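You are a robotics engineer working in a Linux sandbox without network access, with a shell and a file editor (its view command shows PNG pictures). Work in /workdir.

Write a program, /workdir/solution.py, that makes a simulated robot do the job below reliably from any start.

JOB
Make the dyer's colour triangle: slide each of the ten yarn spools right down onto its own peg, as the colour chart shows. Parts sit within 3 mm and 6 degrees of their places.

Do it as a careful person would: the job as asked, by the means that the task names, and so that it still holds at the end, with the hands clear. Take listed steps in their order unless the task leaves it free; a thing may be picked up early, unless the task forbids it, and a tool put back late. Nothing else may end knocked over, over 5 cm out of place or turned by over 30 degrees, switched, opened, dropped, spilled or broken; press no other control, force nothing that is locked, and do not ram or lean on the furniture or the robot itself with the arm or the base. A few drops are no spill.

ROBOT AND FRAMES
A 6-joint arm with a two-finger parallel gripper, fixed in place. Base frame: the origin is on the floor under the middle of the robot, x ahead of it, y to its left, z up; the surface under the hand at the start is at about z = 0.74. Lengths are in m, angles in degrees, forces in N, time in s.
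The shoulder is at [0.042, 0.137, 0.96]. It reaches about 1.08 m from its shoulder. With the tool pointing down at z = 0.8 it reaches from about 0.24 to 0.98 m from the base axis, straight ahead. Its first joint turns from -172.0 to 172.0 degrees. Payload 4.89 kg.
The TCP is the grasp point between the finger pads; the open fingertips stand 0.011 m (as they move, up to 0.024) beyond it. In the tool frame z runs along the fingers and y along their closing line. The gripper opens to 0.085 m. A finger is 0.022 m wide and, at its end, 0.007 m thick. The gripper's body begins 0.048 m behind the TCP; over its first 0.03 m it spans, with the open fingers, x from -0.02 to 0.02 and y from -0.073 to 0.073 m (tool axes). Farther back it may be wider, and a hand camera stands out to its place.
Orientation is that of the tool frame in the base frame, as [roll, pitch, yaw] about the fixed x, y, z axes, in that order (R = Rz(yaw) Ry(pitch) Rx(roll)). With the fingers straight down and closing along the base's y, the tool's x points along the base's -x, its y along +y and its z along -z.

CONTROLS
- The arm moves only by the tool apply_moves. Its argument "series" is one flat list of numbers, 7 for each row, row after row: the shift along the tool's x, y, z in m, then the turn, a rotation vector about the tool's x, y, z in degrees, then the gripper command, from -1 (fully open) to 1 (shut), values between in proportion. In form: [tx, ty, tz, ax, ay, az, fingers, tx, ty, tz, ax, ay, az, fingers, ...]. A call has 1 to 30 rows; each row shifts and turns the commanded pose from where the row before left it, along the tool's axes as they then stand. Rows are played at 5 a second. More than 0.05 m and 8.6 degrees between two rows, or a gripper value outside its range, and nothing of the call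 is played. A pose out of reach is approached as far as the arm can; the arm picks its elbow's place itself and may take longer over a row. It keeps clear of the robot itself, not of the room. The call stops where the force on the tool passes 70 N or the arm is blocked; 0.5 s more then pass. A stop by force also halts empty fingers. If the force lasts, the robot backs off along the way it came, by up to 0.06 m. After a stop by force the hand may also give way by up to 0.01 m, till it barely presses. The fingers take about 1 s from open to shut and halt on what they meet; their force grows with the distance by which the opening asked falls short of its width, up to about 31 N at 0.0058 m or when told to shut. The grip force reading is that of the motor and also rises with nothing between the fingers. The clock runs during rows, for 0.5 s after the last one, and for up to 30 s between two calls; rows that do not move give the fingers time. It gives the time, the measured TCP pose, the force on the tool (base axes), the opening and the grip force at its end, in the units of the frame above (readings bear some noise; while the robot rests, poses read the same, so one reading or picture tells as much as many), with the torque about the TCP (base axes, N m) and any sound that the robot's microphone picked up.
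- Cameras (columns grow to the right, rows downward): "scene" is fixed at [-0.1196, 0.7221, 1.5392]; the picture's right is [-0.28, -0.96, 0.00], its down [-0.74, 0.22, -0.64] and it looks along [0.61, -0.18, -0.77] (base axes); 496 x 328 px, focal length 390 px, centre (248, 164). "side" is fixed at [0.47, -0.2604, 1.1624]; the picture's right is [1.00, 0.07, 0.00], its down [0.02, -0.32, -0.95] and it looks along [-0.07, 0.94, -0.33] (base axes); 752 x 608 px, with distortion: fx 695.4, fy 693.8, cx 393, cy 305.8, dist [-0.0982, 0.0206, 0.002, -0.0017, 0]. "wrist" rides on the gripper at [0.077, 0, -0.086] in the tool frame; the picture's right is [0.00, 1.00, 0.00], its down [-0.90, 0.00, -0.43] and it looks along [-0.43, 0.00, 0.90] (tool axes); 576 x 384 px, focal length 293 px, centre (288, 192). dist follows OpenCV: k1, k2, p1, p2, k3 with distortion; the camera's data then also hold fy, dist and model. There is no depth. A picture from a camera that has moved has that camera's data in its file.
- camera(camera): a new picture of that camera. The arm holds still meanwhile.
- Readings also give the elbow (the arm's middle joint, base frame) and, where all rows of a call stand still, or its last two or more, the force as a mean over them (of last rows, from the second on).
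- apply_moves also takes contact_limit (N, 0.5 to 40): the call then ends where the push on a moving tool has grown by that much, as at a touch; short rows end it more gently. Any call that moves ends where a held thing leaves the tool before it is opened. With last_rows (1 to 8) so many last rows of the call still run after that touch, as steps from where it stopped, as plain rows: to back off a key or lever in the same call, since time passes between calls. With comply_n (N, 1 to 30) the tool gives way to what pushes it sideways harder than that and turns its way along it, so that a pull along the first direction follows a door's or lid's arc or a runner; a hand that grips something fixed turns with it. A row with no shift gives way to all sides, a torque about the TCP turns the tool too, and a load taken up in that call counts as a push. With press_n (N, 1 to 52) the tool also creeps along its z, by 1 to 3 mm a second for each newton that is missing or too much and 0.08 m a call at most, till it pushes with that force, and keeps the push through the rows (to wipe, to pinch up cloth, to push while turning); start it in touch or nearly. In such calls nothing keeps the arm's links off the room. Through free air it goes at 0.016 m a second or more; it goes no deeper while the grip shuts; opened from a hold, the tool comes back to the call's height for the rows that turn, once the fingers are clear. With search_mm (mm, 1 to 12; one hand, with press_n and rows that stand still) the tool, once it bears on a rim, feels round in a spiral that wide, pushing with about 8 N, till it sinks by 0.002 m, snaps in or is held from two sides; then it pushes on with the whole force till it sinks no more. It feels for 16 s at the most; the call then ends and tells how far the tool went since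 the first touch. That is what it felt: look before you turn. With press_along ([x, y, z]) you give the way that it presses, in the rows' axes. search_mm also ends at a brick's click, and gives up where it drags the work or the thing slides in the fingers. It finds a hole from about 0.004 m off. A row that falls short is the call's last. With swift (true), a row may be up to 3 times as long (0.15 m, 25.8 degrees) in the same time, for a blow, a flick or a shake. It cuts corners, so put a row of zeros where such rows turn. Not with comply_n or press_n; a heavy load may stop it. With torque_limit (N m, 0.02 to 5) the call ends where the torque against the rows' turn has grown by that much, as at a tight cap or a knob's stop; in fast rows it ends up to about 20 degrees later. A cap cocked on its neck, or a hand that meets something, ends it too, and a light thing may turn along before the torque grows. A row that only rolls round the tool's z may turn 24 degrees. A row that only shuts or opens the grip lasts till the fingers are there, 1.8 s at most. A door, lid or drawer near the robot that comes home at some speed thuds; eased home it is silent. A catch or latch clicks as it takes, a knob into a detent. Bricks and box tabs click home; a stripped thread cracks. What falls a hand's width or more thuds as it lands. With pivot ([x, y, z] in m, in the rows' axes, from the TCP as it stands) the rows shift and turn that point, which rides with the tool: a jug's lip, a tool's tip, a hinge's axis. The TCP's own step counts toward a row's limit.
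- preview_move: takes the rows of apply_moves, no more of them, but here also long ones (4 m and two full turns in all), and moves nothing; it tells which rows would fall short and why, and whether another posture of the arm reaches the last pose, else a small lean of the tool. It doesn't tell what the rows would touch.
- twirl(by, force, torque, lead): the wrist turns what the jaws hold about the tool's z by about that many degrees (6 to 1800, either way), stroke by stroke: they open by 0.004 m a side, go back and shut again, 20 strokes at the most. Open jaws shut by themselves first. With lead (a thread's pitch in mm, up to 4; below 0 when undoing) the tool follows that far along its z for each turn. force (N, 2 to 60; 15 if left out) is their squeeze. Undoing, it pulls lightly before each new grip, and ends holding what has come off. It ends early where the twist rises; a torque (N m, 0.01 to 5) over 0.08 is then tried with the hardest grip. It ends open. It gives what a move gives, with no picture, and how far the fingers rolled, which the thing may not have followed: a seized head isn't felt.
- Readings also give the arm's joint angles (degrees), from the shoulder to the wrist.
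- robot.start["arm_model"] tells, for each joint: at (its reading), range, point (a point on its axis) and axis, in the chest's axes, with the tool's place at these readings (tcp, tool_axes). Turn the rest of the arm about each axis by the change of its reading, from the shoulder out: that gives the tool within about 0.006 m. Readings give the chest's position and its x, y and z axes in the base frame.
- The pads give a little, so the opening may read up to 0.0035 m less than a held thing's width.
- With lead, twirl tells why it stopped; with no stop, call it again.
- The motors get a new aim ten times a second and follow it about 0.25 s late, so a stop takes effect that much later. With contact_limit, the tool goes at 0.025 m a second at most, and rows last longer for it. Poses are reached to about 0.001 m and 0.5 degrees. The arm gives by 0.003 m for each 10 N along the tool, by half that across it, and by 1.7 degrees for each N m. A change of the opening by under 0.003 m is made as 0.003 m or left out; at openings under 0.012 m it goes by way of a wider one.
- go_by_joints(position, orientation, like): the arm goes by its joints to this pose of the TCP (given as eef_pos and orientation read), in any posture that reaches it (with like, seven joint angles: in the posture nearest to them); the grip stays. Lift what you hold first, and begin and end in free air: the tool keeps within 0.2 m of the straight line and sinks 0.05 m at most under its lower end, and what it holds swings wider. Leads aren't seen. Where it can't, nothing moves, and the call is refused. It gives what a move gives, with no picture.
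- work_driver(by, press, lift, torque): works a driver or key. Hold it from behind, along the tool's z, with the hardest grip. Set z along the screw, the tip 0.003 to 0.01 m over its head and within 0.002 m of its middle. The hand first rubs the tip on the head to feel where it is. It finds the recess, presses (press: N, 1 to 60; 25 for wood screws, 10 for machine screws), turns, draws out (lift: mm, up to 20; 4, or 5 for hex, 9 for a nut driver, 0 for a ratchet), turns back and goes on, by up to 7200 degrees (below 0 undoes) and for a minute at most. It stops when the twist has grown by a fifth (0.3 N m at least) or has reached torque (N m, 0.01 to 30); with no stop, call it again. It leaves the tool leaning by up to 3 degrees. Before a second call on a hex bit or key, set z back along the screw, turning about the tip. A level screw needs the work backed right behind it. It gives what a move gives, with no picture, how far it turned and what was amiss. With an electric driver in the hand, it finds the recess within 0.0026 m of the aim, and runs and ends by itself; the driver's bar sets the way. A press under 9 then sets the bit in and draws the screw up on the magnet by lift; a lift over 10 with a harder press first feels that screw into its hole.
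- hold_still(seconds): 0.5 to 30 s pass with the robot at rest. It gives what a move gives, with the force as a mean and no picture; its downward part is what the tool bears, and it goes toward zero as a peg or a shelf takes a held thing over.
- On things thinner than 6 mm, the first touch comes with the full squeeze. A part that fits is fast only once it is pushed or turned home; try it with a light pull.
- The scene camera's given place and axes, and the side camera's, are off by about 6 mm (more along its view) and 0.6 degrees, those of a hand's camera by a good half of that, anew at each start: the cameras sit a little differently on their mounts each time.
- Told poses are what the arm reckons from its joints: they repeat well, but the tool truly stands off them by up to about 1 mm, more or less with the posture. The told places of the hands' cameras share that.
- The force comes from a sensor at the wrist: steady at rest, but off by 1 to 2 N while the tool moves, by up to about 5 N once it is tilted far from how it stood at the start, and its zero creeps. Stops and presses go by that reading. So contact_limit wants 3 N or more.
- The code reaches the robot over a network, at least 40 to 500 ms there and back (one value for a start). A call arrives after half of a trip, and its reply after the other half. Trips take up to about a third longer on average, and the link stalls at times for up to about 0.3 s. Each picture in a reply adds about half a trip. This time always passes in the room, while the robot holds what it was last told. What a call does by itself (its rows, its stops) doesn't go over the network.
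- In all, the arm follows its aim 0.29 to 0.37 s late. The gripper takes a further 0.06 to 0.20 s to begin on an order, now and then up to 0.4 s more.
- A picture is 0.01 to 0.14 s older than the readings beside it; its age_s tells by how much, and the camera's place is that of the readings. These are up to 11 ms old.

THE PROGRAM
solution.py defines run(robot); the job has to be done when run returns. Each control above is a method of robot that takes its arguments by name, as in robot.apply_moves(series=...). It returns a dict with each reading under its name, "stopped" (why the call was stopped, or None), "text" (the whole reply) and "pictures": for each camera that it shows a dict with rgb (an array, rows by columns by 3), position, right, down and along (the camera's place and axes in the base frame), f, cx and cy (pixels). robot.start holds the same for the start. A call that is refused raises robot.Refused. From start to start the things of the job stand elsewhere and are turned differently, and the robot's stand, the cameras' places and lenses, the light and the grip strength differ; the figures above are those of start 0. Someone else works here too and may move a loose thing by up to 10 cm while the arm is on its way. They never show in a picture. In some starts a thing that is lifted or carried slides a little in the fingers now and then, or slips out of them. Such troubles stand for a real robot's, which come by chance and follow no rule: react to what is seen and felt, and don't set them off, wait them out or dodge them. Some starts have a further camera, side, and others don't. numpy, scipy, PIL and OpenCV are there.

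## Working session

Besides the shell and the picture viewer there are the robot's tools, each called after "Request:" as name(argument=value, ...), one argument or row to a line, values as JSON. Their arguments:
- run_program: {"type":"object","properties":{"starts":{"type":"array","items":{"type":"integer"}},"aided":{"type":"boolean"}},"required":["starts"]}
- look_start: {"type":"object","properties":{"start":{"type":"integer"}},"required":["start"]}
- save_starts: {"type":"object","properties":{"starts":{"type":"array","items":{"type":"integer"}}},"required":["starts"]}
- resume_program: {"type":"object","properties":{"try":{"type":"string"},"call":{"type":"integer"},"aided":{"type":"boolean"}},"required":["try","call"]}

Start 0 reads:
clock: 0.0
eef_pos: [0.5363, 0.1993, 1.0581]
orientation: [-180.0, 0.0, 180.0]
force: [0.0, 0.0, 0.0]
wrist_torque: [0.0, 0.0, 0.0]
grip_width: 0.085
grip_force: 0.1
joint angles: [7.7, 2.1, 0.0, 100.3, 102.4, 90.0, 7.6]
elbow: [0.0749, 0.0091, 1.385]
chest position: [0.0001, -0.0002, 0.9601]
chest axes: [[1.0, 0.0, 0.0], [0.0, 1.0, 0.0], [0.0, 0.0, 1.0]]
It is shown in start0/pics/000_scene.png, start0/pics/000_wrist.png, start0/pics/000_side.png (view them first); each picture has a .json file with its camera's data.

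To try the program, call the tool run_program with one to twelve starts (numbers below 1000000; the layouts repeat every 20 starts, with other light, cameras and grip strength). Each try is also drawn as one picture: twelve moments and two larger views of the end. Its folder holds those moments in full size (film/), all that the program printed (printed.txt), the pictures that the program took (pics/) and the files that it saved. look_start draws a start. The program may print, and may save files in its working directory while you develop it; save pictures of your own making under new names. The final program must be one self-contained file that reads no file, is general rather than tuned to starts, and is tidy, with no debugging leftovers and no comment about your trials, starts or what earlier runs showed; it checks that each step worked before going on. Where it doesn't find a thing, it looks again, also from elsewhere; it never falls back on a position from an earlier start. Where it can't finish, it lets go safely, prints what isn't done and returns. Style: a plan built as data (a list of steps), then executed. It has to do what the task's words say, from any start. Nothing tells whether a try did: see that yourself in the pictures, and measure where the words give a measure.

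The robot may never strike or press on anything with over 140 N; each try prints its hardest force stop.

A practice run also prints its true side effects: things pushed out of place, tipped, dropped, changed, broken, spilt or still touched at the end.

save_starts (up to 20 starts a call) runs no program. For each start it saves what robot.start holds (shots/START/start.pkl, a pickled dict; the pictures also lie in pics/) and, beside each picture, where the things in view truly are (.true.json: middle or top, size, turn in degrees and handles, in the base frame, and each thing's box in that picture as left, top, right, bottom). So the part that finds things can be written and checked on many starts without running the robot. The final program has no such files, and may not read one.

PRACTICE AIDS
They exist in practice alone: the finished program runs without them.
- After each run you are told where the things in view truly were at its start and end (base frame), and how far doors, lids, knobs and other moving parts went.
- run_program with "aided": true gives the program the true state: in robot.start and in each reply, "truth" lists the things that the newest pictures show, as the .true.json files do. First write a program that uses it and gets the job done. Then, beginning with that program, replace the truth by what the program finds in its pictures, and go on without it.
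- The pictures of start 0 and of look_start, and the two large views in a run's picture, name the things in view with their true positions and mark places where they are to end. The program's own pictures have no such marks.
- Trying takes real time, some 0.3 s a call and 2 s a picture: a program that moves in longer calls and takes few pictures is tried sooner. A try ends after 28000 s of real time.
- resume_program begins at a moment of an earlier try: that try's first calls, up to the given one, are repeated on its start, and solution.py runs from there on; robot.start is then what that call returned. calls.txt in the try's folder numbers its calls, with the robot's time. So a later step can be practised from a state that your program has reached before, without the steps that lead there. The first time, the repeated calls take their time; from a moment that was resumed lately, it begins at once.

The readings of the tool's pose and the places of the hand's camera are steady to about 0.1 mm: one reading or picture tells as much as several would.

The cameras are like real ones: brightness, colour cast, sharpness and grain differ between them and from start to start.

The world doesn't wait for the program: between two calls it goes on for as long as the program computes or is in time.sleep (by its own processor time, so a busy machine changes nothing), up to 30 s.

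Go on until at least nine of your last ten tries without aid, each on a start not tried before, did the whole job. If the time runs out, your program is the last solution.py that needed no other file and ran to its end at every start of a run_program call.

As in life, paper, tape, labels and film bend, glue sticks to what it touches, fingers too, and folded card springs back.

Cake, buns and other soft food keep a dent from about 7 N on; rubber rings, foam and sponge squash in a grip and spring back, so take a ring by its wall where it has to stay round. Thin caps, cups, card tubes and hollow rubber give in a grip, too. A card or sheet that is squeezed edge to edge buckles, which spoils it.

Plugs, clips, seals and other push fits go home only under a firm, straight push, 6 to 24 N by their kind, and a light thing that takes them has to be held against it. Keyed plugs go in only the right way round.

```bash
cd /workdir; ls -laR . | head -50; cat start0/pics/*.json; nproc; free -g; python3 -c "import cv2, scipy, numpy; print(cv2.__version__, scipy.__version__, numpy.__version__)"
```

```text
.:
total 16
drwxr-xr-x  4 agent agent 4096 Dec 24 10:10 .
drwxr-xr-x 22 root  root  4096 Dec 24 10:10 ..
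drwxr-xr-x  2 agent agent 4096 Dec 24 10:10 pics
drwxr-xr-x  3 agent agent 4096 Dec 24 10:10 start0

./pics:
total 8
drwxr-xr-x 2 agent agent 4096 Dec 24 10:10 .
drwxr-xr-x 4 agent agent 4096 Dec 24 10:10 ..

./start0:
total 12
drwxr-xr-x 3 agent agent 4096 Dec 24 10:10 .
drwxr-xr-x 4 agent agent 4096 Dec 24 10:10 ..
drwxr-xr-x 2 agent agent 4096 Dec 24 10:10 pics

./start0/pics:
total 1224
drwxr-xr-x 2 agent agent   4096 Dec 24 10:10 .
drwxr-xr-x 3 agent agent   4096 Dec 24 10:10 ..
-rw-r--r-- 1 agent agent    197 Jan  1  1970 000_scene.json
-rw-r--r-- 1 agent agent 246680 Jan  1  1970 000_scene.png
-rw-r--r-- 1 agent agent    273 Jan  1  1970 000_side.json
-rw-r--r-- 1 agent agent 656067 Jan  1  1970 000_side.png
-rw-r--r-- 1 agent agent    195 Jan  1  1970 000_wrist.json
-rw-r--r-- 1 agent agent 322952 Jan  1  1970 000_wrist.png
{"position": [-0.1196, 0.7221, 1.5392], "right": [-0.2801, -0.96, 0.0], "down": [-0.7394, 0.2157, -0.6378], "along": [0.6123, -0.1786, -0.7702], "f": 389.6, "cx": 248.0, "cy": 164.0, "age_s": 0.12}{"position": [0.47, -0.2604, 1.1624], "right": [0.9973, 0.0736, 0.0], "down": [0.0239, -0.3241, -0.9457], "along": [-0.0696, 0.9432, -0.325], "f": 695.4, "cx": 393.0, "cy": 305.8, "fy": 693.8, "dist": [-0.0982, 0.0206, 0.002, -0.0017, 0], "model": "radial", "age_s": 0.096}{"position": [0.4603, 0.1994, 1.1435], "right": [0.001, 1.0, -0.0018], "down": [0.9028, -0.0001, 0.4301], "along": [0.4301, -0.002, -0.9028], "f": 292.9, "cx": 288.0, "cy": 192.0, "age_s": 0.112}2
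               total        used        free      shared  buff/cache   available
Mem:               3           0           3           0           0           3
Swap:              0           0           0
4.12.0 1.16.1 2.3.5
```

View /workdir/start0/pics/000_scene.png

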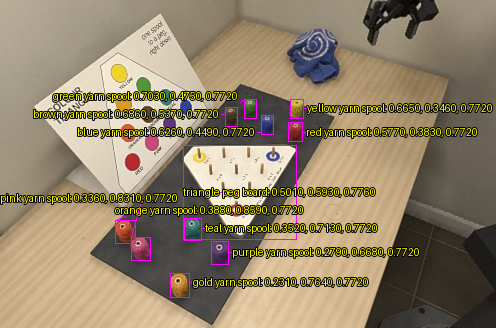

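View /workdir/start0/pics/000_wrist.png

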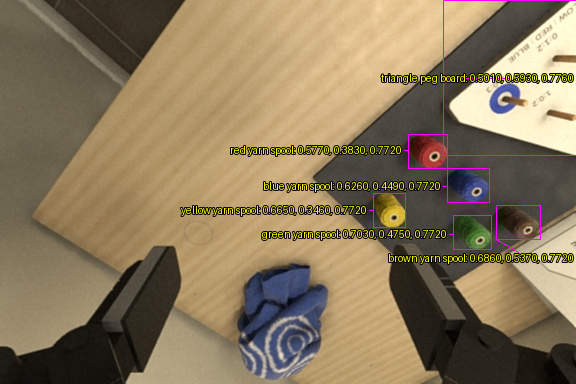

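View /workdir/start0/pics/000_side.png

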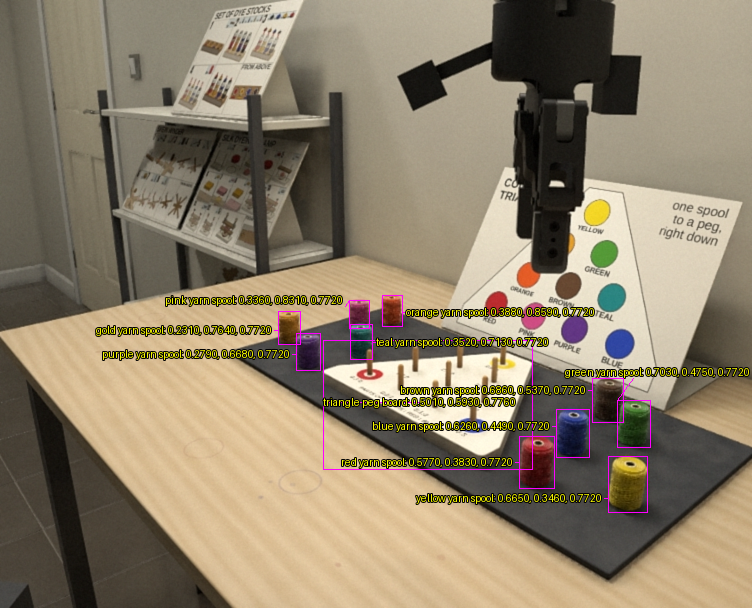

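Request:
save_starts(
  starts=[0,1,2,3,4,5,6,7,8,9,10,11,12,13,14,15,16,17,18,19],
)

```text
shots/0: start.pkl, pics/000_scene.true.json, pics/000_wrist.true.json, pics/000_side.true.json
shots/1: start.pkl, pics/000_scene.true.json, pics/000_wrist.true.json, pics/000_side.true.json
shots/2: start.pkl, pics/000_scene.true.json, pics/000_wrist.true.json, pics/000_side.true.json
shots/3: start.pkl, pics/000_scene.true.json, pics/000_wrist.true.json, pics/000_side.true.json
shots/4: start.pkl, pics/000_scene.true.json, pics/000_wrist.true.json, pics/000_side.true.json
shots/5: start.pkl, pics/000_scene.true.json, pics/000_wrist.true.json, pics/000_side.true.json
shots/6: start.pkl, pics/000_scene.true.json, pics/000_wrist.true.json, pics/000_side.true.json
shots/7: start.pkl, pics/000_scene.true.json, pics/000_wrist.true.json, pics/000_side.true.json
shots/8: start.pkl, pics/000_scene.true.json, pics/000_wrist.true.json, pics/000_side.true.json
shots/9: start.pkl, pics/000_scene.true.json, pics/000_wrist.true.json, pics/000_side.true.json
shots/10: start.pkl, pics/000_scene.true.json, pics/000_wrist.true.json, pics/000_side.true.json
shots/11: start.pkl, pics/000_scene.true.json, pics/000_wrist.true.json, pics/000_side.true.json
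shots/12: start.pkl, pics/000_scene.true.json, pics/000_wrist.true.json, pics/000_side.true.json
shots/13: start.pkl, pics/000_scene.true.json, pics/000_wrist.true.json, pics/000_side.true.json
shots/14: start.pkl, pics/000_scene.true.json, pics/000_wrist.true.json, pics/000_side.true.json
shots/15: start.pkl, pics/000_scene.true.json, pics/000_wrist.true.json, pics/000_side.true.json
shots/16: start.pkl, pics/000_scene.true.json, pics/000_wrist.true.json, pics/000_side.true.json
shots/17: start.pkl, pics/000_scene.true.json, pics/000_wrist.true.json, pics/000_side.true.json
shots/18: start.pkl, pics/000_scene.true.json, pics/000_wrist.true.json, pics/000_side.true.json
shots/19: start.pkl, pics/000_scene.true.json, pics/000_wrist.true.json, pics/000_side.true.json
```

```bash
cd /workdir; ls -R shots/0; cat shots/0/pics/000_scene.true.json; echo; python3 -c "
import pickle
s=pickle.load(open('shots/0/start.pkl','rb'))
for k,v in s.items():
    if k!='pictures': print(k, v)
    else:
        for c,p in v.items(): print(c, {a:(b if a!='rgb' else b.shape) for a,b in p.items()})
"
```

```text
shots/0:
pics
start.pkl

shots/0/pics:
000_scene.json
000_scene.png
000_scene.true.json
000_side.json
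000_side.png
000_side.true.json
000_wrist.json
000_wrist.png
000_wrist.true.json
{"time_s": 0.0, "things": [{"name": "triangle peg board", "centre": [0.501, 0.593, 0.776], "size": [0.3, 0.247, 0.054], "yaw": -45.0, "tilt": 0, "foot_top_z": [0.749, 0.803], "box": [183, 145, 296, 239]}, {"name": "yellow yarn spool", "centre": [0.665, 0.346, 0.772], "size": [0.034, 0.032, 0.046], "yaw": -3.0, "tilt": 0, "foot_top_z": [0.749, 0.795], "box": [290, 99, 303, 118]}, {"name": "gold yarn spool", "centre": [0.231, 0.764, 0.772], "size": [0.034, 0.032, 0.046], "yaw": 96.0, "tilt": 0, "foot_top_z": [0.749, 0.795], "box": [170, 273, 189, 297]}, {"name": "green yarn spool", "centre": [0.703, 0.475, 0.772], "size": [0.034, 0.032, 0.046], "yaw": 65.0, "tilt": 0, "foot_top_z": [0.749, 0.795], "box": [244, 99, 256, 118]}, {"name": "orange yarn spool", "centre": [0.388, 0.859, 0.772], "size": [0.034, 0.032, 0.046], "yaw": -85.0, "tilt": 0, "foot_top_z": [0.749, 0.795], "box": [115, 220, 135, 243]}, {"name": "brown yarn spool", "centre": [0.686, 0.537, 0.772], "size": [0.034, 0.032, 0.046], "yaw": 108.0, "tilt": 0, "foot_top_z": [0.749, 0.795], "box": [225, 107, 237, 126]}, {"name": "teal yarn spool", "centre": [0.352, 0.713, 0.772], "size": [0.034, 0.032, 0.046], "yaw": 133.0, "tilt": 0, "foot_top_z": [0.749, 0.795], "box": [184, 218, 201, 240]}, {"name": "red yarn spool", "centre": [0.577, 0.383, 0.772], "size": [0.034, 0.032, 0.046], "yaw": 123.0, "tilt": 0, "foot_top_z": [0.749, 0.795], "box": [288, 122, 302, 141]}, {"name": "pink yarn spool", "centre": [0.336, 0.831, 0.772], "size": [0.034, 0.032, 0.046], "yaw": -114.0, "tilt": 0, "foot_top_z": [0.749, 0.795], "box": [131, 237, 150, 260]}, {"name": "purple yarn spool", "centre": [0.279, 0.668, 0.772], "size": [0.034, 0.032, 0.046], "yaw":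 135.0, "tilt": 0, "foot_top_z": [0.749, 0.795], "box": [211, 241, 228, 264]}, {"name": "blue yarn spool", "centre": [0.626, 0.449, 0.772], "size": [0.034, 0.032, 0.046], "yaw": -149.0, "tilt": 0, "foot_top_z": [0.749, 0.795], "box": [261, 115, 273, 134]}]}
stopped None
text clock: 0.0
eef_pos: [0.5363, 0.1993, 1.0581]
orientation: [-180.0, 0.0, 180.0]
force: [0.0, 0.0, 0.0]
wrist_torque: [0.0, 0.0, 0.0]
grip_width: 0.085
grip_force: 0.1
joint angles: [7.7, 2.1, 0.0, 100.3, 102.4, 90.0, 7.6]
elbow: [0.0749, 0.0091, 1.385]
chest position: [0.0001, -0.0002, 0.9601]
chest axes: [[1.0, 0.0, 0.0], [0.0, 1.0, 0.0], [0.0, 0.0, 1.0]]
clock 0.0
eef_pos [0.5363, 0.1993, 1.0581]
orientation [-180.0, 0.0, 180.0]
force [0.0, 0.0, 0.0]
wrist_torque [0.0, 0.0, 0.0]
grip_width 0.085
grip_force 0.1
joint angles [7.7, 2.1, 0.0, 100.3, 102.4, 90.0, 7.6]
elbow [0.0749, 0.0091, 1.385]
chest position [0.0001, -0.0002, 0.9601]
chest axes [[1.0, 0.0, 0.0], [0.0, 1.0, 0.0], [0.0, 0.0, 1.0]]
scene {'position': array([-0.1196,  0.7221,  1.5392]), 'right': array([-0.2801, -0.96  ,  0.    ]), 'down': array([-0.7394,  0.2157, -0.6378]), 'along': array([ 0.6123, -0.1786, -0.7702]), 'f': 389.6, 'cx': 248.0, 'cy': 164.0, 'age_s': 0.12, 'rgb': (328, 496, 3)}
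wrist {'position': array([0.4603, 0.1994, 1.1435]), 'right': array([ 0.001 ,  1.    , -0.0018]), 'down': array([ 9.028e-01, -1.000e-04,  4.301e-01]), 'along': array([ 0.4301, -0.002 , -0.9028]), 'f': 292.9, 'cx': 288.0, 'cy': 192.0, 'age_s': 0.112, 'rgb': (384, 576, 3)}
side {'position': array([ 0.47  , -0.2604,  1.1624]), 'right': array([0.9973, 0.0736, 0.    ]), 'down': array([ 0.0239, -0.3241, -0.9457]), 'along': array([-0.0696,  0.9432, -0.325 ]), 'f': 695.4, 'cx': 393.0, 'cy': 305.8, 'fy': 693.8, 'dist': array([-0.0982,  0.0206,  0.002 , -0.0017,  0.    ]), 'model': 'radial', 'age_s': 0.096, 'rgb': (608, 752, 3)}
arm_model {'at': [7.68, 2.13, 0.0, 100.31, 102.44, 90.01, 7.64], 'range': [[-170.0, 170.0], [-95.0, 112.0], [0.0, 0.0], [2.0, 164.0], [-66.0, 273.0], [-170.0, 170.0], [-175.0, 175.0]], 'point': [[0.06, 0.0, 0.0], [0.0416, 0.1368, 0.0], [0.0416, 0.1368, 0.0], [0.0747, 0.0091, 0.4247], [0.4541, 0.0602, 0.3402], [0.4371, 0.1861, 0.3402], [0.5362, 0.1994, 0.2402]], 'axis': [[0.0, 0.0, 1.0], [-0.1337, 0.991, 0.0], [0.0, 0.0, 0.0], [-0.1337, 0.991, 0.0], [0.1337, -0.991, 0.0], [-0.991, -0.1337, 0.0001], [-0.0001, -0.0001, -1.0]], 'slides': [False, False, False, False, False, False, False], 'tcp': [0.5362, 0.1994, 0.0982], 'tool_axes': [[-1.0, -0.0007, 0.0001], [-0.0007, 1.0, -0.0001], [-0.0001, -0.0001, -1.0]]}
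```

```bash
cd /workdir; mkdir -p tmp; cat > tmp/mont.py <<'E'
import pickle, numpy as np, cv2
for cam in ['scene','side','wrist']:
  ims=[]
  for i in range(20):
    s=pickle.load(open(f'shots/{i}/start.pkl','rb'))
    p=s['pictures'].get(cam)
    if p is None: im=np.zeros((328,496,3),np.uint8)
    else:
        print(i,cam,p['rgb'].shape,p['f'],p.get('dist'),np.round(p['position'],3), s['eef_pos'] if cam=='wrist' else '', s['orientation'] if cam=='wrist' else '')
        im=cv2.resize(p['rgb'][...,::-1],(496,328),interpolation=cv2.INTER_AREA).copy()
    cv2.putText(im,str(i),(5,20),0,0.7,(0,255,0),2)
    ims.append(im)
  for k in range(2):
    sub=ims[k*10:k*10+10]+[np.zeros_like(ims[0])]*2
    cv2.imwrite(f'tmp/m_{cam}{k}.png',np.vstack([np.hstack(sub[r*3:r*3+3]) for r in range(4)]))
E
python3 tmp/mont.py
```

```text
0 scene (328, 496, 3) 389.6 None [-0.12   0.722  1.539]  
1 scene (328, 496, 3) 428.7 None [-0.342  0.744  1.454]  
2 scene (328, 496, 3) 450.6 None [-0.169  0.882  1.544]  
3 scene (328, 496, 3) 441.8 None [ 0.005 -0.462  1.354]  
4 scene (328, 496, 3) 392.3 None [ 0.547 -0.249  1.458]  
5 scene (328, 496, 3) 450.6 None [0.158 0.78  1.897]  
6 scene (328, 496, 3) 392.3 None [-0.098  0.762  1.532]  
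7 scene (328, 496, 3) 407.1 None [-0.137  0.453  1.526]  
8 scene (328, 496, 3) 436.7 None [ 0.386 -0.221  1.432]  
9 scene (328, 496, 3) 450.6 None [-0.211  0.514  1.468]  
10 scene (328, 496, 3) 389.2 None [0.196 0.699 1.482]  
11 scene (328, 496, 3) 346.5 None [ 0.716 -0.085  1.569]  
12 scene (328, 496, 3) 368.7 None [0.194 0.4   1.609]  
13 scene (328, 496, 3) 450.6 None [0.122 0.906 1.84 ]  
14 scene (328, 496, 3) 450.6 None [-0.316  0.508  1.844]  
15 scene (328, 496, 3) 407.0 None [ 0.124 -0.481  1.551]  
16 scene (328, 496, 3) 409.2 None [-0.01   0.649  1.551]  
17 scene (328, 496, 3) 371.6 None [0.004 0.402 1.602]  
18 scene (328, 496, 3) 450.6 None [-0.259  0.516  1.416]  
19 scene (328, 496, 3) 385.6 None [ 0.59  -0.056  1.556]  
0 side (608, 752, 3) 695.4 [-0.0982  0.0206  0.002  -0.0017  0.    ] [ 0.47  -0.26   1.162]  
1 side (608, 752, 3) 759.1 [-0.0982  0.0206  0.002  -0.0017  0.    ] [-1.032  1.098  1.604]  
2 side (608, 752, 3) 683.7 [-0.0982  0.0206  0.002  -0.0017  0.    ] [0.378 0.885 1.177]  
3 side (608, 752, 3) 703.9 [-0.0982  0.0206  0.002  -0.0017  0.    ] [0.231 0.823 1.202]  
4 side (608, 752, 3) 759.1 [-0.0982  0.0206  0.002  -0.0017  0.    ] [-0.342  0.448  1.223]  
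5 side (608, 752, 3) 759.1 [-0.0982  0.0206  0.002  -0.0017  0.    ] [0.115 0.842 1.249]  
6 side (608, 752, 3) 653.8 [-0.0982  0.0206  0.002  -0.0017  0.    ] [ 0.445 -0.33   1.162]  
7 side (608, 752, 3) 759.1 [-0.0982  0.0206  0.002  -0.0017  0.    ] [-0.63   0.746  1.231]  
8 side (608, 752, 3) 754.0 [-0.0982  0.0206  0.002  -0.0017  0.    ] [-0.325  0.702  1.219]  
9 side (608, 752, 3) 759.1 [-0.0982  0.0206  0.002  -0.0017  0.    ] [-0.611  0.983  1.104]  
10 side (608, 752, 3) 608.3 [-0.0982  0.0206  0.002  -0.0017  0.    ] [-0.025 -0.549  1.24 ]  
11 side (608, 752, 3) 714.7 [-0.0982  0.0206  0.002  -0.0017  0.    ] [-0.293  0.951  1.136]  
12 side (608, 752, 3) 703.0 [-0.0982  0.0206  0.002  -0.0017  0.    ] [-0.032 -0.558  1.122]  
13 side (608, 752, 3) 666.6 [-0.0982  0.0206  0.002  -0.0017  0.    ] [0.328 1.02  1.198]  
14 side (608, 752, 3) 718.0 [-0.0982  0.0206  0.002  -0.0017  0.    ] [-0.274  0.8    1.206]  
15 side (608, 752, 3) 725.6 [-0.0982  0.0206  0.002  -0.0017  0.    ] [0.037 0.682 1.277]  
16 side (608, 752, 3) 759.1 [-0.0982  0.0206  0.002  -0.0017  0.    ] [-0.472  0.982  1.283]  
17 side (608, 752, 3) 759.1 [-0.0982  0.0206  0.002  -0.0017  0.    ] [-0.615  0.48   1.287]  
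18 side (608, 752, 3) 759.1 [-0.0982  0.0206  0.002  -0.0017  0.    ] [-0.574  1.086  1.11 ]  
19 side (608, 752, 3) 718.3 [-0.0982  0.0206  0.002  -0.0017  0.    ] [-0.155  0.951  1.2  ]  
0 wrist (384, 576, 3) 292.9 None [0.46  0.199 1.144] [0.5363, 0.1993, 1.0581] [-180.0, 0.0, 180.0]
1 wrist (384, 576, 3) 292.9 None [-0.187  0.517  1.081] [-0.1097, 0.517, 0.9957] [-179.9, 0.1, -179.7]
2 wrist (384, 576, 3) 292.9 None [0.446 0.167 1.082] [0.5236, 0.1661, 0.9972] [180.0, 0.0, 180.0]
3 wrist (384, 576, 3) 292.9 None [0.503 0.177 1.172] [0.5795, 0.1765, 1.0861] [180.0, -0.1, -180.0]
4 wrist (384, 576, 3) 292.9 None [0.317 0.306 1.161] [0.3935, 0.3065, 1.0751] [-180.0, 0.0, -180.0]
5 wrist (384, 576, 3) 292.9 None [ 0.376 -0.113  1.138] [0.4521, -0.1134, 1.0529] [-180.0, 0.0, 180.0]
6 wrist (384, 576, 3) 292.9 None [0.446 0.362 1.169] [0.5228, 0.3614, 1.0836] [-180.0, 0.0, 180.0]
7 wrist (384, 576, 3) 292.9 None [0.47  0.285 1.166] [0.5468, 0.2857, 1.0807] [180.0, 0.1, -180.0]
8 wrist (384, 576, 3) 292.9 None [0.126 0.49  1.183] [0.2028, 0.4901, 1.0971] [-180.0, 0.0, 180.0]
9 wrist (384, 576, 3) 292.9 None [0.456 0.173 1.126] [0.5335, 0.1725, 1.0412] [180.0, 0.1, -180.0]
10 wrist (384, 576, 3) 292.9 None [ 0.435 -0.076  1.078] [0.5112, -0.0753, 0.9929] [-180.0, 0.0, -179.9]
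11 wrist (384, 576, 3) 292.9 None [-0.027  0.469  1.078] [0.05, 0.4686, 0.9932] [180.0, 0.0, -180.0]
12 wrist (384, 576, 3) 292.9 None [ 0.378 -0.288  1.084] [0.4552, -0.2885, 0.999] [180.0, 0.0, -179.9]
13 wrist (384, 576, 3) 292.9 None [0.463 0.174 1.144] [0.5395, 0.1752, 1.0586] [-180.0, 0.0, 180.0]
14 wrist (384, 576, 3) 292.9 None [-0.002  0.444  1.134] [0.0742, 0.4448, 1.0482] [180.0, 0.0, 180.0]
15 wrist (384, 576, 3) 292.9 None [0.44  0.24  1.145] [0.5158, 0.2404, 1.0591] [179.9, -0.1, -179.9]
16 wrist (384, 576, 3) 292.9 None [0.17  0.392 1.155] [0.2468, 0.3911, 1.0695] [180.0, 0.1, -179.9]
17 wrist (384, 576, 3) 292.9 None [0.503 0.024 1.144] [0.5794, 0.0254, 1.0584] [-180.0, -0.1, 180.0]
18 wrist (384, 576, 3) 292.9 None [0.501 0.126 1.109] [0.5785, 0.1262, 1.0234] [180.0, 0.0, 179.9]
19 wrist (384, 576, 3) 292.9 None [0.241 0.488 1.128] [0.317, 0.489, 1.0429] [-180.0, 0.1, -179.9]
```

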